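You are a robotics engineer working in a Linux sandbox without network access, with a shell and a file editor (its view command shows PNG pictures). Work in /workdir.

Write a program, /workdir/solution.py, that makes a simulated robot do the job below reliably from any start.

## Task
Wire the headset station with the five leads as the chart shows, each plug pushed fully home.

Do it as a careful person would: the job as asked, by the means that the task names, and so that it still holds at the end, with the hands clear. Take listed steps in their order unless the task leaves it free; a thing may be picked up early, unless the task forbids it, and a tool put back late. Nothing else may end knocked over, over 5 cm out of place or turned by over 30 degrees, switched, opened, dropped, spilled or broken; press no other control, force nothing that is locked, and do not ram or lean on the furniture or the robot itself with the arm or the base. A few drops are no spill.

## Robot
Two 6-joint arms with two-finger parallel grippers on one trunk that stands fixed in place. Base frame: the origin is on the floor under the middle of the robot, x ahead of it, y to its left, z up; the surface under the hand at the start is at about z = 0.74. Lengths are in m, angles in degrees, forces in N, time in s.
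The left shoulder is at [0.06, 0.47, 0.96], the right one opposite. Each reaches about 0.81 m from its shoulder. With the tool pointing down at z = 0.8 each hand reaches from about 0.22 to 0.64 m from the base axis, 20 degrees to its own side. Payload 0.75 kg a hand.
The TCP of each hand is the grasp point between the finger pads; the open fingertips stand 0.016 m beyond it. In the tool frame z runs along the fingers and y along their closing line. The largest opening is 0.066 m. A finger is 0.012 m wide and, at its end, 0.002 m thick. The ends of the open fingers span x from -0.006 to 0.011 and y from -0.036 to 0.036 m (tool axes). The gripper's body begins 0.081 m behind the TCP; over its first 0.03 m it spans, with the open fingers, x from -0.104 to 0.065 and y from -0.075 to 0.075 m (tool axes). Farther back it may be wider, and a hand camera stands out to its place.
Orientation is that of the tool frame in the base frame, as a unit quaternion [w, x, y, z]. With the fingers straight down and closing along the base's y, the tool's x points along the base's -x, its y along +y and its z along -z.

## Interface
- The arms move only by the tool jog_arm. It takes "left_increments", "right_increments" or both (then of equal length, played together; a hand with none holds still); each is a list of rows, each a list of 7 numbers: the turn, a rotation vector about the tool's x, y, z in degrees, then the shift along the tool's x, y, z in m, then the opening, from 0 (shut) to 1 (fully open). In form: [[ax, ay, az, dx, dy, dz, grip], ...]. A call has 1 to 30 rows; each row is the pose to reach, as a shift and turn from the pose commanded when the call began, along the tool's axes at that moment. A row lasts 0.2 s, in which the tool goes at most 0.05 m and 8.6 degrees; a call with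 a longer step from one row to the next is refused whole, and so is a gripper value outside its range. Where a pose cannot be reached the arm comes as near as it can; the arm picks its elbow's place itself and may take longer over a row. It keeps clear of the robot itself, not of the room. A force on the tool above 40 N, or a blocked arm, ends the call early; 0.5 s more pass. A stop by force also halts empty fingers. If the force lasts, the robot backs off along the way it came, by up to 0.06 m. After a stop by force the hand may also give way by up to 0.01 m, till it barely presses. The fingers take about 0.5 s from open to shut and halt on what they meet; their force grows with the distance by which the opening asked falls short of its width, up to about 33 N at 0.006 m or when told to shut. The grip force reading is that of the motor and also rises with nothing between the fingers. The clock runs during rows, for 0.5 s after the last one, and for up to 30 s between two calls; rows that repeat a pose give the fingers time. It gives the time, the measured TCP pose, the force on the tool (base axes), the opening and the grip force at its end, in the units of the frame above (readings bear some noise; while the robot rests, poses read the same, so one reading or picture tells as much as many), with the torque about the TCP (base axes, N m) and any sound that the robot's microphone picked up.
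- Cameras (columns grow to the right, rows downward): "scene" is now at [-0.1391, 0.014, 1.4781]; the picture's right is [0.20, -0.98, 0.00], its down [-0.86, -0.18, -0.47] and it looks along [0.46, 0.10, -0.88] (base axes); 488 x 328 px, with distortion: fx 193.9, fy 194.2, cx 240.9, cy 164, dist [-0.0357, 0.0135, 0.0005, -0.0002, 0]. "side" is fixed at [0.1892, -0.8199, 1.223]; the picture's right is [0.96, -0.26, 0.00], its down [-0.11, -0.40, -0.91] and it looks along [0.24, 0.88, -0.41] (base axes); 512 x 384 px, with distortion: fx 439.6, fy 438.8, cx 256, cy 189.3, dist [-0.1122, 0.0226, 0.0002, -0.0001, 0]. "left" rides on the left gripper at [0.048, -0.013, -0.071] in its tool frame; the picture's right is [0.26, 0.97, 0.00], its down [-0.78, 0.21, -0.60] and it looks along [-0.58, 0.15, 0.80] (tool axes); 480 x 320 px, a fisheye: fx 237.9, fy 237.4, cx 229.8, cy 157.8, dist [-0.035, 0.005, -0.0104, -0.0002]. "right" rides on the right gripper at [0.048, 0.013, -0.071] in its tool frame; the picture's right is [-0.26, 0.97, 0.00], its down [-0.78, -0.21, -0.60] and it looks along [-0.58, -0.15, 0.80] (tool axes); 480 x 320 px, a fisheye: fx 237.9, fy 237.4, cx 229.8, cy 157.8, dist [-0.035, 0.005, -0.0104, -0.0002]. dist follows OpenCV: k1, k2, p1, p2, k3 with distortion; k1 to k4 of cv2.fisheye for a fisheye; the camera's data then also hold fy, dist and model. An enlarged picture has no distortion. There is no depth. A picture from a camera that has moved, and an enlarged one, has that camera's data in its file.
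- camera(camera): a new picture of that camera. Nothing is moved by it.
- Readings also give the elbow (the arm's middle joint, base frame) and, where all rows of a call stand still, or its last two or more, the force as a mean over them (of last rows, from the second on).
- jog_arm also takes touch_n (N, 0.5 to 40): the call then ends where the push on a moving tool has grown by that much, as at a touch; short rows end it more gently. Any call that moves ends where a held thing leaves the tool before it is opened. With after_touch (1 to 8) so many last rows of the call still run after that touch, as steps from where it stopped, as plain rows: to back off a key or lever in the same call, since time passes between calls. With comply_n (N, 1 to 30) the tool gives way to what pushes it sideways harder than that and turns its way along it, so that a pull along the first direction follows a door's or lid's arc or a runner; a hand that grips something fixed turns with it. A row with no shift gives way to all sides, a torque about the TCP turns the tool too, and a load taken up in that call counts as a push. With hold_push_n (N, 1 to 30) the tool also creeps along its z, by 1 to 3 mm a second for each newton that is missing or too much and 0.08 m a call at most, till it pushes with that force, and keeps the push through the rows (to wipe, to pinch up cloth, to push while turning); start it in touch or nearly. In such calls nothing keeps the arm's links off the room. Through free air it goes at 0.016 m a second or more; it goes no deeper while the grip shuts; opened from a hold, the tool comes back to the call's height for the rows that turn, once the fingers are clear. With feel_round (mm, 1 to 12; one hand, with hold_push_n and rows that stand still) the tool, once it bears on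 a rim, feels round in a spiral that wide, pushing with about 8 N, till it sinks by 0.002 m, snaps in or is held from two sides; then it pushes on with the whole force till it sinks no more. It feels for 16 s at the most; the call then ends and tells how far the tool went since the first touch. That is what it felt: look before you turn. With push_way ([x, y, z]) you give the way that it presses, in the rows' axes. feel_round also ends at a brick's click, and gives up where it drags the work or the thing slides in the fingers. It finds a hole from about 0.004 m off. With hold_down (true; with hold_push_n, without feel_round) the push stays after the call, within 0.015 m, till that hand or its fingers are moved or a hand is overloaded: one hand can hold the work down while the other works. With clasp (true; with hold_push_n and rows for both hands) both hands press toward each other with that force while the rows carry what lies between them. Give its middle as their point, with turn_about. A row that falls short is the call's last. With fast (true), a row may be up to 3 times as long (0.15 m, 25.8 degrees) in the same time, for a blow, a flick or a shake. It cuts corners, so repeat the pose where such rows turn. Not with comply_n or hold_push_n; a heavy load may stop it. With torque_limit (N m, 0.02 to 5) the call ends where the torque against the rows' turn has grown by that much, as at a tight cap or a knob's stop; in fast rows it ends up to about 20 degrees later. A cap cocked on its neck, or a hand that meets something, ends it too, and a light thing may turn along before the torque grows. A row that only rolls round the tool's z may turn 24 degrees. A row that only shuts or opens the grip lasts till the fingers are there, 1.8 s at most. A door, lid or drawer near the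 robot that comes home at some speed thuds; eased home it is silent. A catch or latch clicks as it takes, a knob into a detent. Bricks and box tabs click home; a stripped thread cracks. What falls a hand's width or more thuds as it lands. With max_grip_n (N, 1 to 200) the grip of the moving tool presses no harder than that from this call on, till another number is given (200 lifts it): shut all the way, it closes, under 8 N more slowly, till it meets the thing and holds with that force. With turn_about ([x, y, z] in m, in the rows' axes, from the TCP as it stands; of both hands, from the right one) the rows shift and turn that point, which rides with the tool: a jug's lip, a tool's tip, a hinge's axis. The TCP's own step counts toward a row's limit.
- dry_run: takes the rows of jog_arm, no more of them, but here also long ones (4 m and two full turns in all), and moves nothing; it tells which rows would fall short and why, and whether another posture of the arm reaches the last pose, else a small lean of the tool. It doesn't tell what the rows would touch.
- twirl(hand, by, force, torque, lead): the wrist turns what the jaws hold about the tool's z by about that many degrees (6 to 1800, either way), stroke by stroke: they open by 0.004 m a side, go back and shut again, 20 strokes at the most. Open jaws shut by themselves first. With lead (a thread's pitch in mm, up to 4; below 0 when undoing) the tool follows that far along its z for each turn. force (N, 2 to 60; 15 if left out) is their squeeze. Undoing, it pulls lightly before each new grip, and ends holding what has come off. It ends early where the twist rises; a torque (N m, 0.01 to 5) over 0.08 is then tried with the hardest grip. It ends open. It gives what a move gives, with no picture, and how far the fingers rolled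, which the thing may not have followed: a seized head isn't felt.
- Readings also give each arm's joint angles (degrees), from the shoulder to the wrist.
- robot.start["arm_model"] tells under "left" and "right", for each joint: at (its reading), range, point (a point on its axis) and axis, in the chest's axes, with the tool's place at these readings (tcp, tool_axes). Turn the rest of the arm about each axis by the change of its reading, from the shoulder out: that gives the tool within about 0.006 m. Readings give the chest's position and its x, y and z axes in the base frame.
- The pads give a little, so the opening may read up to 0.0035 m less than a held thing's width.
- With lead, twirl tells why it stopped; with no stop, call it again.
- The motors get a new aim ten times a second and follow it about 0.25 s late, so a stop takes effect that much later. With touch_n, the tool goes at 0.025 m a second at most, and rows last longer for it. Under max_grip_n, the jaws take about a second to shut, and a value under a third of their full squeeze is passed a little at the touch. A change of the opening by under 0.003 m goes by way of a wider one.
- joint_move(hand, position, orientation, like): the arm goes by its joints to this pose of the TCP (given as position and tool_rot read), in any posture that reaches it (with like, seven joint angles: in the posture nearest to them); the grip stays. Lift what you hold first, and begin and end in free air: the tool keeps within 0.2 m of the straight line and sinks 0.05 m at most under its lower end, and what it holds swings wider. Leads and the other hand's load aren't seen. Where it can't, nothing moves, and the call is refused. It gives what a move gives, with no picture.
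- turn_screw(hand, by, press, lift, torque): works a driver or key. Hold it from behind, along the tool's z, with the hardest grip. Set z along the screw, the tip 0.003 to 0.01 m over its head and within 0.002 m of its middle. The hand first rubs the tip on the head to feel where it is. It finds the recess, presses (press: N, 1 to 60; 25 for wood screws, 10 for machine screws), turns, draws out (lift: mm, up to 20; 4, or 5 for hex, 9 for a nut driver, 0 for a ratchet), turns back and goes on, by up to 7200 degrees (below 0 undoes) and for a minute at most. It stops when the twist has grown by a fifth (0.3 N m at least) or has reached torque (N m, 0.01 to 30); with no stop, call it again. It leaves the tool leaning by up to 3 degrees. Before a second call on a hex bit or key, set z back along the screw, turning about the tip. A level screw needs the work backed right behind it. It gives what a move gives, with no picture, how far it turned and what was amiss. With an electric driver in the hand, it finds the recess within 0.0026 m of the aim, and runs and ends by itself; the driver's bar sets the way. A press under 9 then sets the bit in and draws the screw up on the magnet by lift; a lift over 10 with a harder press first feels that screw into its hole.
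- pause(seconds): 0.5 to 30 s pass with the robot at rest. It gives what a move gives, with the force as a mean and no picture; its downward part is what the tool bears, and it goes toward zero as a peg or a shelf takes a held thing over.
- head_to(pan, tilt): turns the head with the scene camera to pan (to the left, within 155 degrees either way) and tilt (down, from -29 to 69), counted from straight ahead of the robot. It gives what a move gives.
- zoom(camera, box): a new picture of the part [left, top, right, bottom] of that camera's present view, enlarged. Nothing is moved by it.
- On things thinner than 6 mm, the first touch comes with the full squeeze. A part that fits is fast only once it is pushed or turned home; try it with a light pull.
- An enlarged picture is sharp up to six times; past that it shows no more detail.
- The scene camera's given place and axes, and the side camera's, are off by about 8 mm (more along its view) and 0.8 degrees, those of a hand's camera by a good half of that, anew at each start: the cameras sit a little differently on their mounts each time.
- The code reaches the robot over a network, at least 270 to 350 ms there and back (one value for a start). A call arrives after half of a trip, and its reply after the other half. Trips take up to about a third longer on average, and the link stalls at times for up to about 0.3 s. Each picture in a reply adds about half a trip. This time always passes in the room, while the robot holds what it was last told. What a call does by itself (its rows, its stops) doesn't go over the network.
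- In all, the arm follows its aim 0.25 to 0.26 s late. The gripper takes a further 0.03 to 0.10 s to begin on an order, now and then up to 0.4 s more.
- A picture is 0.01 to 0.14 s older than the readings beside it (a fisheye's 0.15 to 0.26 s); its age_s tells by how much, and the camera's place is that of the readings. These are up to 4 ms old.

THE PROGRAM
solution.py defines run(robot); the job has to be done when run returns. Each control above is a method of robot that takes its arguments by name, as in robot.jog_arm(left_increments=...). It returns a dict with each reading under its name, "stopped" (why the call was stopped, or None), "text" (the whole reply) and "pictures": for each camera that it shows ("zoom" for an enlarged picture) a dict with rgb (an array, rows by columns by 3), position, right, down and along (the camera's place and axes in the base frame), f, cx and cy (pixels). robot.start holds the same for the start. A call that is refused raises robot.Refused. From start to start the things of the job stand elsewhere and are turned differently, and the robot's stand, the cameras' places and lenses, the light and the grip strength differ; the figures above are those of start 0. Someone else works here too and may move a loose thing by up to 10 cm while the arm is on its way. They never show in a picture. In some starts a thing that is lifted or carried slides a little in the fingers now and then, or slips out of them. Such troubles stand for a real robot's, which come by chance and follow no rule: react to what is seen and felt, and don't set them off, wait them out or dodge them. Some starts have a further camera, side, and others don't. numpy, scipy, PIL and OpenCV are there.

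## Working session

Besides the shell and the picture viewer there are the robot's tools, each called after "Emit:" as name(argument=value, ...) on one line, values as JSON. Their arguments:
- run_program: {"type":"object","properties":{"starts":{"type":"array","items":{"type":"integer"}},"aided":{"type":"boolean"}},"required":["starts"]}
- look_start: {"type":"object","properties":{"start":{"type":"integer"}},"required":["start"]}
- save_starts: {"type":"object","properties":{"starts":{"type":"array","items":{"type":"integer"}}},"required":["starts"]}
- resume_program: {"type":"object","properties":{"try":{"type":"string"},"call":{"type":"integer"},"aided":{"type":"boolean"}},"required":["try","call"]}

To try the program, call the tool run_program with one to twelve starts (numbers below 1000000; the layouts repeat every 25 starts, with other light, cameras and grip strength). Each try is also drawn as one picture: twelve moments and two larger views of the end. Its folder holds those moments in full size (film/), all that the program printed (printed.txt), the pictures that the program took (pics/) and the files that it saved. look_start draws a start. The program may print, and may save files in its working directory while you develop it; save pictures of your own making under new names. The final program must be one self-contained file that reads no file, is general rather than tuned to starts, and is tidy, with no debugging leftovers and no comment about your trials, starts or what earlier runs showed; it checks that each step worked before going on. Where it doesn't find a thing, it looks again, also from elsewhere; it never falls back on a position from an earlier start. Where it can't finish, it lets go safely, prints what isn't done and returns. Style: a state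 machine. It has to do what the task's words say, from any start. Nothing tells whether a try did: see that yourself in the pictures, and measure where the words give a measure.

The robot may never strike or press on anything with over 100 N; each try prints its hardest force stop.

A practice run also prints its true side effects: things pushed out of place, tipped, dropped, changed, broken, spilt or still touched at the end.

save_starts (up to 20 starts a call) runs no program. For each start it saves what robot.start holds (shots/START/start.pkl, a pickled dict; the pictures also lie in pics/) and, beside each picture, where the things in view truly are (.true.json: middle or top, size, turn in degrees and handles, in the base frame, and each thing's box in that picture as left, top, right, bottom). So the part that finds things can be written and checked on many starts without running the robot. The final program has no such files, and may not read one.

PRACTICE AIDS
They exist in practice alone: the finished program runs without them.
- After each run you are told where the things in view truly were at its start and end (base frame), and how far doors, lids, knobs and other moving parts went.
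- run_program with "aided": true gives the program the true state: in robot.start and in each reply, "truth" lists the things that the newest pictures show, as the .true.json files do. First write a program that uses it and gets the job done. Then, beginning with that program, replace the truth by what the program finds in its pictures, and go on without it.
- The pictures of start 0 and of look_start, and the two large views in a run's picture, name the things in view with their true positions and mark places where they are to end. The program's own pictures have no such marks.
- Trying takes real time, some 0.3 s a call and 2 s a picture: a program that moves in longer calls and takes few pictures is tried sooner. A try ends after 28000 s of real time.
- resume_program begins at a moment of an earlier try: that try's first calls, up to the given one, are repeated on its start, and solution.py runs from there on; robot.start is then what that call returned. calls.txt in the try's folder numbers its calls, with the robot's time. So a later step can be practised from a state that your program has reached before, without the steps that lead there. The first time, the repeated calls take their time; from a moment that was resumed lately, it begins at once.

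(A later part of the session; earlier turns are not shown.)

```bash
cd /workdir; ls -la; wc -l src/*.py
```

```text
total 152
drwxr-xr-x  8 agent agent  4096 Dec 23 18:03 .
drwxr-xr-x 22 root  root   4096 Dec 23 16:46 ..
-rw-r--r--  1 agent agent   894 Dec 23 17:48 an1.py
-rw-r--r--  1 agent agent   933 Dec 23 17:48 an2.py
-rw-r--r--  1 agent agent   570 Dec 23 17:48 dev.py
-rw-r--r--  1 agent agent   938 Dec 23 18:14 exp.py
-rw-r--r--  1 agent agent  6114 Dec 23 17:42 facecal.py
-rw-r--r--  1 agent agent  2862 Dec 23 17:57 fingercal.py
-rw-r--r--  1 agent agent  3619 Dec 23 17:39 glyphs_dev.py
-rw-r--r--  1 agent agent  1363 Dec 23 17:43 kin_test.py
-rw-r--r--  1 agent agent    43 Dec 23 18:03 mkexp.sh
-rw-r--r--  1 agent agent   709 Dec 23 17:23 mont.py
drwxr-xr-x  2 agent agent  4096 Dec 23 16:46 pics
-rw-r--r--  1 agent agent  3067 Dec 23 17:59 plugcal.py
drwxr-xr-x 25 agent agent  4096 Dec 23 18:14 runs
drwxr-xr-x 27 agent agent  4096 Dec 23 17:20 shots
-rw-r--r--  1 agent agent  2559 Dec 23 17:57 silcal.py
-rw-r--r--  1 agent agent 43185 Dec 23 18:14 solution.py
drwxr-xr-x  2 agent agent  4096 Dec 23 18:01 src
drwxr-xr-x  3 agent agent  4096 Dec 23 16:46 start0
drwxr-xr-x  2 agent agent  4096 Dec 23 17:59 tmp
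-rw-r--r--  1 agent agent  1170 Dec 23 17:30 tools.py
-rw-r--r--  1 agent agent  2866 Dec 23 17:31 xlib.py
-rw-r--r--  1 agent agent  3206 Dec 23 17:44 xlib2.py
-rw-r--r--  1 agent agent  4311 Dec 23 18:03 xlib3.py
   12 src/00_head.py
   52 src/10_geometry.py
   46 src/15_kinematics.py
  166 src/20_view.py
   19 src/25_glyphs.py
  150 src/30_faces.py
   39 src/35_hand.py
  142 src/40_plugs.py
   98 src/50_arm.py
   26 src/55_hand.py
  750 total
```

```bash
cd /workdir; cat src/00_head.py src/10_geometry.py src/15_kinematics.py src/20_view.py
```

```text
import functools
import itertools
import math
from dataclasses import dataclass, field

import cv2
import numpy as np
from scipy.spatial.transform import Rotation

MM = 0.001
EDGE_NOISE = 2.0      # pixels; generous, as neighbouring edge points err together

# ---------------------------------------------------------------------------------------------
# Poses: 4 x 4 matrices, lengths in metres
# ---------------------------------------------------------------------------------------------

def pose(position=(0, 0, 0), rotation=None):
    matrix = np.eye(4)
    matrix[:3, 3] = position
    if rotation is not None:
        matrix[:3, :3] = rotation
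    return matrix


def turn(axis, degrees):
    return Rotation.from_euler(axis, degrees, degrees=True).as_matrix()


def inverse(matrix):
    return pose(-matrix[:3, :3].T @ matrix[:3, 3], matrix[:3, :3].T)


def apply(matrix, points):
    return np.asarray(points, float) @ matrix[:3, :3].T + matrix[:3, 3]


def step_of(matrix):
    """A pose as six numbers: its shift, then its rotation vector in radians."""
    return np.concatenate([matrix[:3, 3], Rotation.from_matrix(matrix[:3, :3]).as_rotvec()])


def pose_of(step):
    return pose(step[:3], Rotation.from_rotvec(step[3:]).as_matrix())


def unit(vectors):
    vectors = np.asarray(vectors, float)
    return vectors / np.maximum(np.linalg.norm(vectors, axis=-1, keepdims=True), 1e-12)


def heading(matrix):
    """The direction of a pose's x axis seen from above, in degrees."""
    return math.degrees(math.atan2(matrix[1, 0], matrix[0, 0]))


def wrapped(degrees):
    return (degrees + 180.0) % 360.0 - 180.0


def spread(millimetres, degrees):
    """Standard deviations of a pose step, from shifts in mm and turns in degrees."""
    return np.concatenate([np.broadcast_to(millimetres, 3) * MM, np.radians(np.broadcast_to(degrees, 3))])


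# ---------------------------------------------------------------------------------------------
# The arms' kinematics. Joints, in degrees: base, shoulder, elbow, forearm roll, wrist, wrist roll
# ---------------------------------------------------------------------------------------------

SIDE = {"left": 1, "right": -1}
UPPER_ARM, FOREARM, HAND_LENGTH = np.array([0.06, 0.0, 0.30]), 0.30, 0.1995
TOOL_AXES = np.array([[0, 0, 1], [0, 1, 0], [-1, 0, 0]], float)


def shoulder(side):
    return np.array([0.06, 0.47 * SIDE[side], 0.96])


def forward(side, joints):
    sign = SIDE[side]
    upper = pose(shoulder(side), turn("ZY", [-sign * joints[0], joints[1]]))
    lower = upper @ pose(UPPER_ARM, turn("y", joints[2] - 90))
    wrist = lower @ pose([FOREARM, 0, 0], turn("XYX", [-sign * joints[3], joints[4], -sign * joints[5]]))
    return wrist @ pose([HAND_LENGTH, 0, 0], TOOL_AXES)


def backward(side, tool):
    """The joints for a tool pose, with the elbow up and the wrist bent down."""
    sign = SIDE[side]
    x, y, z = tool[:3, 3] - HAND_LENGTH * tool[:3, 2] - shoulder(side)
    upper, span = np.linalg.norm(UPPER_ARM), math.sqrt(x * x + y * y + z * z)
    offset = math.degrees(math.atan2(UPPER_ARM[0], UPPER_ARM[2]))

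    def angle(a, b, opposite):
        return math.degrees(math.acos(min(1.0, max(-1.0, (a * a + b * b - opposite ** 2) / (2 * a * b)))))

    base = math.degrees(math.atan2(y, x))
    lift = math.degrees(math.atan2(math.hypot(x, y), z)) - angle(upper, span, FOREARM) - offset
    elbow = 180 - angle(upper, FOREARM, span) + offset
    rest = turn("ZY", [base, lift + elbow - 90]).T @ tool[:3, :3] @ TOOL_AXES.T
    bend = math.degrees(math.acos(min(1.0, max(-1.0, rest[0, 0]))))
    roll = math.degrees(math.atan2(rest[1, 0], -rest[2, 0]))
    spin = math.degrees(math.atan2(rest[0, 1], rest[0, 2]))
    return np.array([-sign * base, lift, elbow, -sign * roll, bend, -sign * spin])


def aim(position, yaw=0.0, tilt=0.0):
    """A tool pose: fingers down, leaning ahead by tilt, closing across the direction yaw."""
    return pose(position, turn("ZY", [yaw, -tilt]) @ np.diag([-1.0, 1.0, -1.0]))


# ---------------------------------------------------------------------------------------------
# Pictures, and fitting a model's edges to them
# ---------------------------------------------------------------------------------------------

class View:
    """An enlarged picture. Points are given to it in its own frame: right, down, along."""

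    def __init__(self, picture):
        self.rgb = np.asarray(picture["rgb"], np.float32)
        self.f, self.centre = float(picture["f"]), np.array([picture["cx"], picture["cy"]], float)
        u, _, vt = np.linalg.svd(np.array([picture["right"], picture["down"], picture["along"]], float).T)
        self.pose = pose(picture["position"], u @ vt)
        self.height, self.width = self.rgb.shape[:2]
        self.smooth = cv2.GaussianBlur(self.rgb, (0, 0), 0.9)
        self.grey = self.smooth.mean(axis=2)
        self.hidden = np.zeros((self.height, self.width), np.uint8)

    def project(self, points):
        return self.f * points[..., :2] / np.maximum(points[..., 2:], 1e-3) + self.centre

    def ray(self, pixels):
        flat = (np.asarray(pixels, float) - self.centre) / self.f
        return np.concatenate([flat, np.ones(flat.shape[:-1] + (1,))], axis=-1)

    def hull(self, points):
        """The indices of those points that make their outline."""
        return cv2.convexHull(self.project(points).astype(np.float32), returnPoints=False)[:, 0]

    def covered(self, solids, margin=0):
        """A mask of what the convex solids cover, widened by a margin in pixels."""
        mask = np.zeros_like(self.hidden)
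        for points in solids:
            corners = np.round(np.clip(self.project(points)[self.hull(points)], -2e4, 2e4)).astype(np.int32)
            cv2.fillConvexPoly(mask, corners, 1)
            if margin >= 1:
                cv2.polylines(mask, [corners], True, 1, int(2 * margin))
        return mask

    def visible(self, pixels, hidden=None):
        hidden = self.hidden if hidden is None else hidden
        u, v = np.round(np.clip(pixels, -1e4, 1e4)).astype(int).reshape(-1, 2).T
        inside = (u >= 3) & (v >= 3) & (u < self.width - 3) & (v < self.height - 3)
        inside[inside] = hidden[v[inside], u[inside]] == 0
        return inside.reshape(pixels.shape[:-1])


def sample(image, pixels):
    grid = np.asarray(pixels, np.float32)
    return cv2.remap(image, grid[..., 0], grid[..., 1], cv2.INTER_LINEAR, borderMode=cv2.BORDER_REPLICATE)


@dataclass
class Edges:
    """Points on a model's edges, each with the edge's direction and a direction across it."""
    points: np.ndarray
    along: np.ndarray
    across: np.ndarray
    sign: np.ndarray      # 1 or -1: the picture's value rises or falls across the edge; 0: either
    weight: np.ndarray

    def only(self, keep):
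        return Edges(*(part[keep] for part in vars(self).values()))

    @staticmethod
    def join(parts):
        return Edges(*(np.concatenate(column) for column in zip(*(vars(part).values() for part in parts))))

    @staticmethod
    def around(corners, spacing, across, sign, weight=1.0):
        """The edges of a closed polygon; across(points, along) tells the way across each."""
        sides = np.roll(corners, -1, axis=0) - corners
        ends = np.cumsum(np.linalg.norm(sides, axis=1))
        marks = np.arange(spacing / 2, max(ends[-1], spacing), spacing)
        side = np.minimum(np.searchsorted(ends, marks), len(ends) - 1)
        along = unit(sides[side])
        points = corners[side] + sides[side] - along * (ends[side] - marks)[:, None]
        ones = np.ones(len(points))
        return Edges(points, along, across(points, along), sign * ones, weight * ones)


@dataclass
class Fit:
    pose: np.ndarray      # the model in the view's frame
    share: float          # of the edge points in view, the share that lies on an edge
    count: int            # how many those are
    sigma: np.ndarray     # how well the picture alone fixes the pose


def seek_edges(view, image, placed, edges, reach):
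    """Looks across each edge for the picture's own. Returns pixels, normals, offsets and contrasts."""
    points = apply(placed, edges.points)
    pixels = view.project(points)
    tangent = unit(view.project(points + 1e-4 * edges.along @ placed[:3, :3].T) - pixels)
    normal = tangent[:, ::-1] * [1, -1]
    side = view.project(points + 1e-4 * edges.across @ placed[:3, :3].T) - pixels
    normal *= np.where((normal * side).sum(axis=1) < 0, -1, 1)[:, None]
    steps = np.arange(-math.ceil(reach) - 2, math.ceil(reach) + 3)
    line = pixels[:, None] + steps[None, :, None] * normal[:, None]
    profile = sum(sample(image, line + shift * tangent[:, None]) for shift in (-2, 0, 2)) / 3
    slope = (profile[:, 2:] - profile[:, :-2]) / 2
    if slope.ndim == 3:
        signed = slope[..., 0] * edges.sign[:, None]
        either = np.linalg.norm(slope, axis=2)
        slope = np.where(edges.sign[:, None] == 0, either, np.where(signed > 0, either, 0))
    else:
        slope = np.where(edges.sign[:, None] == 0, np.abs(slope), slope * edges.sign[:, None])
    before, here, after, offsets = slope[:, :-2], slope[:, 1:-1], slope[:, 2:], steps[2:-2]
    peaks = (here >= before) & (here > after) & view.visible(line[:, 2:-2])
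    score = np.where(peaks, np.maximum(here, 0), 0) * np.exp(-0.5 * (offsets / (0.7 * reach)) ** 2)
    rows, best = np.arange(len(score)), score.argmax(axis=1)
    before, here, after = before[rows, best], here[rows, best], after[rows, best]
    fine = 0.5 * (before - after) / np.minimum(before - 2 * here + after, -1e-6)
    return pixels, normal, offsets[best] + np.clip(fine, -1, 1), np.where(score[rows, best] > 0, here, 0)


def fit_edges(view, image, model, start, expected, sigma, reaches):
    """Moves a model from a start onto the picture's edges, drawn toward an expected pose.

    model(pose) gives its Edges; sigma is the doubt of the expected pose in the model's own axes;
    reaches are how far to look in each round, in metres at the model.
    """
    placed, fit = start, Fit(start, 0.0, 0, np.full(6, np.inf))
    for reach in reaches:
        edges = model(placed)
        edges = edges.only(view.visible(view.project(apply(placed, edges.points))))
        if len(edges.points) < 12:
            return Fit(placed, 0.0, 0, np.full(6, np.inf))
        scale = view.f / np.median(apply(placed, edges.points)[:, 2])
        reach = max(reach * scale, 2.5)
        pixels, normal, offset, contrast = seek_edges(view, image, placed, edges, reach)
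        targets = pixels + normal * offset[:, None]
        typical = max(np.percentile(contrast, 70), 1.0)
        trust = edges.weight * np.clip(contrast / (0.4 * typical), 0, 1) ** 2
        for tolerance in (0.6 * reach, 0.35 * reach, 0.25 * reach):
            points = apply(placed, edges.points)
            error = ((targets - view.project(points)) * normal).sum(axis=1)
            weight = trust / (1 + (error / max(tolerance, 0.7)) ** 2) ** 2
            depth = points[:, 2:]
            pull = view.f / depth * np.hstack([normal, -(normal * points[:, :2]).sum(axis=1, keepdims=True) / depth])
            pull = pull @ placed[:3, :3]
            jacobian = np.hstack([pull, np.cross(edges.points, pull)])
            information = jacobian.T @ (jacobian * weight[:, None]) / EDGE_NOISE ** 2
            drift = step_of(inverse(expected) @ placed)
            gradient = jacobian.T @ (weight * error) / EDGE_NOISE ** 2 - drift / sigma ** 2
            placed = placed @ pose_of(np.linalg.solve(information + np.diag(sigma ** -2.0), gradient))
        error = ((targets - view.project(apply(placed, edges.points))) * normal).sum(axis=1)
        good = (np.abs(error) < max(1.2, 0.15 * MM * scale)) & (contrast > 0.2 * typical)
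        covariance = np.linalg.inv(information + np.diag(spread(1000, 180) ** -2.0))
        fit = Fit(placed, float(np.average(good, weights=edges.weight)), int(good.sum()), np.sqrt(np.diag(covariance)))
    return fit


def outline(view, placed, solid, hidden, sign, weight=1.0, spacing=3.0):
    """The edges of a convex solid's outline, about every so many pixels, where no mask hides them."""
    seen = apply(placed, solid)
    order = view.hull(seen)
    eye, middle = inverse(placed)[:3, 3], solid.mean(axis=0)

    def outward(points, along):
        across = unit(np.cross(points - eye, along))
        return across * np.sign(((points - middle) * across).sum(axis=1, keepdims=True))

    edges = Edges.around(solid[order], spacing * np.median(seen[:, 2]) / view.f, outward, sign, weight)
    return edges.only(view.visible(view.project(apply(placed, edges.points)), hidden))
```

```bash
cd /workdir; cut -c1-220 src/25_glyphs.py; cat src/30_faces.py src/35_hand.py src/40_plugs.py
```

```text
# The capitals of the socket labels: their advance and outlines, in hundredths of their height.
GLYPHS = {
    "A": (105, "101,0 80,0 72,26 33,26 25,0 4,0 40,100 65,100 | 52,85 38,41 67,41"),
    "B": (105, "91,9 79,3 68,0 10,0 10,100 64,100 78,96 87,90 92,81 91,67 85,58 74,53 88,48 97,38 98,22 | 71,67 71,77 65,83 31,84 31,60 61,60 66,62 | 76,36 72,41 66,43 31,44 31,16 60,16 70,18 77,25"),
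    "C": (105, "68,0 45,-1 31,4 19,12 9,29 6,50 9,72 19,88 34,98 56,101 78,98 92,88 100,74 81,69 78,75 70,82 63,84 52,85 38,80 30,68 27,55 28,39 33,27 41,19 53,15 65,16 76,22 83,34 101,27 89,10 81,4"),
    "D": (105, "85,87 95,72 99,51 96,33 88,16 76,6 60,1 10,0 10,100 58,99 73,95 | 62,81 49,84 31,84 31,16 58,17 66,21 73,31 77,43 77,62 71,73"),
    "E": (97, "10,0 10,100 88,100 88,84 31,84 31,59 84,59 84,43 31,43 31,16 91,16 91,0"),
    "I": (40, "10,0 10,100 31,100 31,0"),
    "L": (89, "84,0 10,0 10,100 31,100 31,16 84,16"),
    "N": (105, "95,0 71,0 27,77 28,0 10,0 10,100 34,100 78,22 77,100 95,100"),
    "O": (113, "107,50 103,29 93,13 77,2 56,-1 35,2 19,12 9,29 6,50 9,72 19,88 35,98 56,101 78,98 94,88 104,72 | 81,71 71,81 60,85 44,83 35,76 29,65 27,46 30,33 37,22 47,16 60,15 69,17 78,24 83,32 85,46 85,62"),
    "P": (97, "82,92 90,82 92,72 91,59 85,48 77,40 66,36 31,35 31,0 10,0 10,100 63,99 74,97 | 68,78 64,82 57,84 31,84 31,51 55,51 65,55 71,64"),
    "S": (97, "83,8 67,1 39,-1 21,4 9,14 4,26 24,29 31,19 46,14 62,16 68,19 71,24 70,32 64,38 27,48 14,58 10,66 9,77 11,85 19,94 32,100 53,101 71,98 83,90 89,76 68,74 62,83 48,87 34,84 30,80 29,75 31,69 36,65 72,55 86,46
    "T": (89, "87,100 87,84 55,84 55,0 34,0 34,84 2,84 2,100"),
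    "U": (105, "23,6 13,17 9,29 9,100 30,100 30,31 33,25 38,18 52,15 66,19 72,25 74,32 75,100 96,100 96,34 89,15 78,4 61,-1 37,0"),
    "V": (97, "59,0 38,0 1,100 23,100 49,17 74,100 96,100"),
}


# ---------------------------------------------------------------------------------------------
# The devices. A device's frame lies in the middle of its front, level with its sockets:
# x points into the device, y to the left, z up.
# ---------------------------------------------------------------------------------------------

TABLE = 0.74
SOCKET_HEIGHT = 0.028


@dataclass(frozen=True)
class Port:
    """A socket and the label over it, in mm."""
    label: str
    y: float
    hole: tuple           # width and height; a round one has its diameter alone
    text: tuple           # the label's shift to the left, its base line, and its letters' scales


@dataclass(frozen=True)
class Device:
    name: str
    size: tuple           # depth, width, height in mm
    ink: int              # 1: light print on a dark case; -1: dark print
    ports: tuple

    def port(self, label):
        return next(port for port in self.ports if port.label == label)


DEVICES = {device.name: device for device in (
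    Device("charger", (80, 81, 51), -1, (Port("INPUT", 0, (9.44, 3.45), (0.05, 11.26, 7.58, 7.05)),)),
    Device("power supply", (96, 105, 53), 1, (Port("USB", 25.9, (13.08, 5.46), (0.24, 11.3, 7.55, 7.51)),
                                              Port("DC", -25.9, (6.27,), (0.24, 11.3, 7.63, 7.53)))),
    Device("link unit", (84, 146, 51), 1, (Port("DC", 49.8, (6.27,), (0.27, 11.24, 7.57, 7.23)),
                                           Port("VIDEO", 0, (14.99, 5.46), (0.13, 11.24, 7.57, 7.23)),
                                           Port("USB", -49.8, (13.08, 5.46), (0.04, 11.24, 7.57, 7.23)))),
    Device("mini computer", (120, 156, 57), -1, (Port("USB", 51.8, (13.12, 5.56), (0.23, 11.29, 7.54, 7.5)),
                                                 Port("VIDEO", 0, (15.04, 5.56), (0.06, 11.29, 7.54, 7.5)),
                                                 Port("LAN", -51.8, (12.89, 8.81), (0.14, 11.11, 7.78, 7.71)))),
    Device("router", (76, 86, 51), -1, (Port("LAN", 0, (12.79, 8.86), (0.12, 11.11, 7.64, 7.23)),)),
)}


def lettering(text):
    """A label's outlines, centred and of height 1, each running anticlockwise round its ink."""
    outlines, pen = [], 0
    for letter in text:
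        advance, shapes = GLYPHS[letter]
        for index, shape in enumerate(shapes.split("|")):
            corners = np.array([point.split(",") for point in shape.split()], np.float32)
            anticlockwise = cv2.contourArea(corners, oriented=True) > 0
            outlines.append((corners if anticlockwise == (index == 0) else corners[::-1]) + [pen, 0])
        pen += advance
    return [(corners - [pen / 2, 0]) / 100 for corners in outlines]


@functools.cache
def face_shapes(device):
    """What is drawn on a front: polygons (to the right and up, in mm), each with 1 if light or -1 if dark."""
    shapes = []
    for port in device.ports:
        shift, base, *scales = port.text
        shapes += [(corners * scales + [-port.y - shift, base], device.ink) for corners in lettering(port.label)]
        if len(port.hole) == 2:
            hole = np.array([[-1, -1], [1, -1], [1, 1], [-1, 1]]) * np.array(port.hole) / 2
        else:
            hole = ring(port.hole[0] / 2, 24)
        shapes.append((hole + [-port.y, 0], -1))
    return shapes


def ring(radius, count):
    angles = np.arange(count) * 2 * np.pi / count
    return radius * np.stack([np.cos(angles), np.sin(angles)], axis=1)


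def on_face(points):
    """Points of a front's drawing in its device's frame."""
    return np.stack([0 * points[..., 0], -points[..., 0], points[..., 1]], axis=-1) * MM


@functools.cache
def face_edges(device):
    return Edges.join([Edges.around(on_face(corners), 0.5 * MM, lambda _, along: np.cross([-1, 0, 0], along), sign)
                       for corners, sign in face_shapes(device)])


def band(image, fine):
    return cv2.GaussianBlur(image, (0, 0), fine) - cv2.GaussianBlur(image, (0, 0), 2.7 * fine)


@functools.lru_cache(maxsize=400)
def face_pattern(device, port, density, roll):
    """The drawing round a port as a picture with so many pixels a mm; also the port's place in it."""
    half, above, below = (round(density * length) + 12 for length in (74, 22, 8))
    pattern = np.zeros((above + below, 2 * half), np.float32)
    for sign in (1, -1):
        outlines = [((corners + [port.y, 0]) @ turn("z", roll)[:2, :2].T * [density, -density] + [half, above]) * 16
                    for corners, shade in face_shapes(device) if shade == sign and abs(corners[0, 0] + port.y) < 74]
        layer = np.zeros(pattern.shape, np.uint8)
        cv2.fillPoly(layer, [np.round(corners).astype(np.int32) for corners in outlines], 255, cv2.LINE_AA, 4)
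        pattern += layer / 255 * sign
    return band(pattern, 1.3), (half, above)


def search_face(view, device, port, expected, slack, sizes, rolls):
    """The likeliest poses of a front whose port appears within slack of where it is expected."""
    density = 2.0
    at_port = expected @ pose([0, port.y * MM, 0])
    reach = round(slack / MM * density)
    half, above, below = (round(density * max(sizes) * length) + 13 + reach for length in (74, 22, 8))
    grid = np.stack(np.meshgrid(np.arange(-half, half), np.arange(above, -below, -1)), axis=-1) / density
    pixels = view.project(apply(at_port, on_face(grid)))
    seen = view.visible(pixels).astype(np.float32)
    shrink = view.f / at_port[2, 3] * MM / density
    detail = band(sample(cv2.GaussianBlur(view.grey, (0, 0), 0.4 * shrink), pixels), 1.3)
    detail *= cv2.erode(seen, np.ones((5, 5))) / np.sqrt(cv2.GaussianBlur(detail ** 2 * seen, (0, 0), 7) + 2)
    found = []
    for size, roll in itertools.product(sizes, rolls):
        pattern, (u, v) = face_pattern(device, port, round(density * size, 3), roll)
        window = np.s_[above - v - reach:above - v + reach + pattern.shape[0],
                       half - u - reach:half - u + reach + pattern.shape[1]]
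        score = cv2.matchTemplate(detail[window], pattern, cv2.TM_CCORR)
        score /= size * np.sqrt(cv2.matchTemplate(seen[window], pattern ** 2, cv2.TM_CCORR).clip(0) + 4)
        _, best, _, (right, down) = cv2.minMaxLoc(score)
        place = apply(at_port, on_face(np.array([right - reach, reach - down]) / density)) / size
        found.append((best, pose(place, at_port[:3, :3] @ turn("x", -roll)) @ pose([0, -port.y * MM, 0])))
    return [placed for _, placed in sorted(found, key=lambda item: -item[0])[:3]]


def fit_face(view, device, port, expected, sure):
    """The pose of a device's front in a view, or None. Sure: it was fitted in a view much like this one."""
    at_port = pose([0, port.y * MM, 0])
    whole = face_edges(device)
    edges = Edges(whole.points - at_port[:3, 3], whole.along, whole.across, whole.sign, whole.weight)
    if sure:
        starts = search_face(view, device, port, expected, 8 * MM, (0.96, 1.0, 1.04), (0,))[:2]
        sigma = spread(4, 1.2)
    else:
        starts = search_face(view, device, port, expected, 40 * MM, np.exp(np.arange(-6, 7) * 0.045), (-6, -2, 2, 6))
        sigma = spread(25, 5)
    reaches = np.array([1.5, 1.2, 1.0, 0.8, 0.6, 0.5, 0.4]) * MM
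    fits = [fit_edges(view, view.grey, lambda _: edges, start @ at_port, expected @ at_port, sigma, reaches)
            for start in starts]
    fit = max(fits, key=lambda fit: fit.count * fit.share)
    if fit.share < 0.55 or fit.count < 100:
        return None
    return Fit(fit.pose @ inverse(at_port), fit.share, fit.count, fit.sigma)


# ---------------------------------------------------------------------------------------------
# The fingers as their camera sees them: convex solids in the tool frame, in mm, shut
# ---------------------------------------------------------------------------------------------

FULL_OPENING = 0.066
FINGER = np.array([[4.9, -0.2, 16], [-4.9, -0.2, 16], [4.9, 1.2, 16], [-4.9, 1.2, 16],
                   [16.1, 5.7, -40], [-25.1, 5.5, -40], [16.7, 26, -40], [-25.1, 26, -40]])
KNUCKLE = np.array([[x, y, z] for y in (5.5, 29) for x, z in
                    ((15.5, -37), (21, -43), (24.5, -47), (26.3, -50.5), (26, -54), (21, -59), (-31, -59), (-25, -40))])
KNUCKLE_BASE = np.array(list(itertools.product((-31, 20), (7, 40), (-57, -70))))


def fingers(width, parts=(FINGER, KNUCKLE, KNUCKLE_BASE)):
    return [(part * MM + [0, width / 2, 0]) * [1, side, 1] for part in parts for side in (-1, 1)]


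def fit_mount(view, told, width):
    """Where a hand's camera truly sits in the tool frame, from its view of the open fingers; or None."""
    shade = 60 * np.log(view.grey + 10)

    def model(placed):
        hidden = view.covered([apply(placed, part) for part in fingers(width, (KNUCKLE, KNUCKLE_BASE))], 12)
        return Edges.join([outline(view, placed, finger, hidden, 1) for finger in fingers(width, (FINGER,))])

    def agreement(placed):
        edges = model(placed)
        _, _, offset, contrast = seek_edges(view, shade, placed, edges, 8)
        return np.sum(np.minimum(contrast, 8) * np.exp(-(offset / 6) ** 2)) / (len(offset) + 30)

    expected, shifts = inverse(told), np.arange(-5, 6) * 2.2 * MM
    reaches = np.array([3, 2.5, 2, 1.5, 1, 0.7, 0.5]) * MM
    fits = []
    for depth in np.arange(-3, 4) * 4 * MM:
        start = max((pose([x, y, depth]) @ expected for x in shifts for y in shifts), key=agreement)
        fits.append(fit_edges(view, shade, model, start, expected, spread(8, 0.5), reaches))
    fit = max(fits, key=lambda fit: fit.count * fit.share ** 2)
    return inverse(fit.pose) if fit.share > 0.8 and fit.count > 120 else None


# ---------------------------------------------------------------------------------------------
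# The plugs. A plug's frame lies in the middle of its body's front: x along the tip, y to the left
# ---------------------------------------------------------------------------------------------

BOOT = (9.0, 4.0, 2.8)    # the sleeve behind a plug: its length and its two radii, in mm


@dataclass(frozen=True)
class Plug:
    name: str
    body: tuple           # length, width, height in mm
    tip: tuple
    round: bool = False


USB_A = Plug("USB-A", (32, 18, 9.6), (9, 12, 4.5))
USB_C = Plug("USB-C", (28, 14, 8.6), (7, 8.3, 2.6))
HDMI = Plug("HDMI", (32, 21, 11), (9, 14, 4.5))
RJ45 = Plug("RJ45", (27.8, 14.4, 12.9), (13, 11.7, 8))
BARREL = Plug("barrel", (30, 11.8, 11.8), (9, 5.5, 5.5), True)


def lathed(profile):
    return np.vstack([np.insert(ring(radius, 24), 0, x, axis=1) for x, radius in profile]) * MM


@functools.cache
def plug_solids(plug):
    """A plug's body, tip and boot as convex solids."""
    length, width, _ = plug.body
    boot = lathed([(-length, BOOT[1]), (-length - BOOT[0], BOOT[2])])
    if plug.round:
        body = lathed([(x, width / 2 - inset) for depth, inset in ((0, 1.1), (0.33, 0.33), (1.1, 0))
                       for x in (-depth, depth - length)])
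        tip = lathed([(0, plug.tip[1] / 2), (plug.tip[0] - 1.5, plug.tip[1] / 2), (plug.tip[0], plug.tip[1] / 2 - 1)])
        return body, tip, boot
    radius, corners = 1.7, np.array(list(itertools.product((-1, 1), repeat=3)))
    octant = unit([point for point in itertools.product((0, 0.4, 1), repeat=3) if max(point) == 1])
    body = np.vstack([corner * (np.array(plug.body) / 2 - radius + radius * octant) for corner in corners])
    tip = np.array([[x, y * (plug.tip[1] / 2 - inset), z * (plug.tip[2] / 2 - inset)] for _, y, z in corners[:4]
                    for x, inset in ((0, 0), (plug.tip[0] - 1.8, 0), (plug.tip[0], 0.9))])
    return (body - [length / 2, 0, 0]) * MM, tip * MM, boot


def plug_edges(view, plug, placed):
    body, tip, boot = plug_solids(plug)
    behind_boot = view.covered([apply(placed, boot)], 3)
    on_body = view.covered([apply(placed, body)], 3)
    lead = lathed([(-plug.body[0] - BOOT[0] + 1, 3.2), (-plug.body[0] - BOOT[0] - 8, 5)])
    return Edges.join([outline(view, placed, body, view.hidden | behind_boot, 0),
                       outline(view, placed, tip, view.hidden | on_body, 0, 0.3),
                       outline(view, placed, boot, view.hidden | on_body | view.covered([apply(placed, lead)]), 0)])


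def fit_plug(view, plug, start, expected, sigma, reach=3):
    """A plug's pose in a view, from a start within about reach mm of it."""
    middle = pose([-plug.body[0] / 2 * MM, 0, 0])

    def model(placed):
        edges = plug_edges(view, plug, placed @ inverse(middle))
        edges.points = edges.points - middle[:3, 3]
        return edges

    reaches = np.array([reach, reach, 0.7 * reach, 1.5, 1.2, 0.9, 0.7, 0.5]) * MM
    fit = fit_edges(view, view.smooth, model, start @ middle, expected @ middle, sigma, reaches)
    return Fit(fit.pose @ inverse(middle), fit.share, fit.count, fit.sigma)


def table_points(view, pixels, height=TABLE):
    rays = view.ray(pixels) @ view.pose[:3, :3].T
    return view.pose[:3, 3] + rays * (height - view.pose[2, 3]) / np.minimum(rays[..., 2:], -1e-3)


def tints(view, on_table):
    """For each colour of lead, how surely each pixel has it, judged against the table round it."""
    v, u = np.mgrid[:view.height, :view.width]
    logs = np.log(view.smooth + 6)
    u, v = u / view.width - 0.5, v / view.height - 0.5
    terms = np.stack([np.ones_like(u), u, v, u * u, u * v, v * v], axis=-1).astype(np.float32)
    known = on_table[::5, ::5]
    rows, values = terms[::5, ::5][known], logs[::5, ::5][known]
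    shading = np.vstack([np.median(values, axis=0), np.zeros((5, 3))])
    for tolerance in (0.25, 0.15, 0.1, 0.1):
        weight = 1 / (1 + (np.linalg.norm(values - rows @ shading, axis=1, keepdims=True) / tolerance) ** 2) ** 2
        shading = np.linalg.solve(rows.T @ (rows * weight) + np.diag([0, 1, 1, 3, 3, 3]), rows.T @ (values * weight))
    red, green, blue = np.moveaxis(logs - terms @ shading.astype(np.float32), -1, 0)
    light, chroma = (red + green + blue) / 3, np.maximum(np.abs(red - green), np.abs(blue - green))

    def above(value, low, high):
        return np.clip((value - low) / (high - low), 0, 1)

    return {"blue": above(blue - red, 0.3, 0.6),
            "red": above(red - green, 0.3, 0.6),
            "yellow": above(green - blue, 0.35, 0.7) * above(green - red, -0.6, -0.4),
            "white": above(light, 0.12, 0.28) * above(-chroma, -0.3, -0.15),
            "black": above(-light, 0.3, 0.6) * above(-chroma, -0.35, -0.2)}


@functools.cache
def plug_probes(plug):
    """Points of a lying plug, from its middle: on its body, on its boot, and (twice over) clear of it."""
    length, width, height = np.array(plug.body) * [0.5, 0.5, 0.5 if not plug.round else 0.2]
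    body = [(x, y, height) for x in np.linspace(2.5 - length, length - 2.5, 5) for y in (2.5 - width, 0, width - 2.5)]
    boot = [(-length - x, 0, 1) for x in (3, 6, 9, 13)]
    clear = [(x, y * (width + 3)) for x in np.linspace(2 - length, length - 2, 4) for y in (-1, 1)]
    clear += [(-length - x, y * 7.5) for x in (4, 8) for y in (-1, 1)]
    clear += [(length + x, y) for x, y in ((3.5, -width + 1), (3.5, width - 1), (plug.tip[0] + 4, 0), (plug.tip[0] + 8, 0))]
    return [np.array(points, np.float32) * MM
            for points in (body, boot, [(*p, height) for p in clear], [(*p, -height) for p in clear])]


def search_plugs(view, tint, on_table, plug):
    """Likely places of plugs lying in a view, best first: (score, pose in the base frame)."""
    level = TABLE + plug.body[2] / 2 * MM
    tint = np.where(view.hidden > 0, 0.5, tint * on_table).astype(np.float32)
    thick = cv2.distanceTransform(((tint > 0.5) & (view.hidden == 0)).astype(np.uint8), cv2.DIST_L2, 3)
    v, u = np.nonzero((thick >= cv2.dilate(thick, np.ones((5, 5)))) & (thick > 1))
    places = table_points(view, np.stack([u, v], axis=1), level)
    radii = thick[v, u] * apply(inverse(view.pose), places)[:, 2] / view.f
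    seeds = []
    for index in np.argsort(-radii):
        if 3.3 * MM < radii[index] < 25 * MM and all(np.linalg.norm(places[index] - seed) > 10 * MM for seed in seeds):
            seeds.append(places[index])
    shifts = np.array([(x, y, 0) for x in range(-12, 13, 2) for y in range(-12, 13, 2)]) * MM
    turns = np.array([turn("z", yaw) for yaw in range(0, 360, 8)])
    found = []
    for seed in seeds[:14]:
        values = []
        for probes in plug_probes(plug):
            points = (seed + shifts)[:, None, None] + (turns @ probes.T).transpose(0, 2, 1)
            pixels = view.project(apply(inverse(view.pose), points))
            values.append(sample(tint, pixels.reshape(-1, len(probes), 2)))
        score = 0.7 * values[0].mean(axis=1) + 0.3 * values[1].mean(axis=1) - np.minimum(*values[2:]).mean(axis=1)
        shift, way = divmod(int(score.argmax()), len(turns))
        found.append((float(score.max()), pose(seed + shifts[shift], turns[way])))
    best = []
    for score, middle in sorted(found, key=lambda item: -item[0]):
        if all(np.linalg.norm((middle - other)[:3, 3]) > 11 * MM for _, other in best):
            best.append((score, middle))
    return [(score, middle @ pose([plug.body[0] / 2 * MM, 0, 0])) for score, middle in best]
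```

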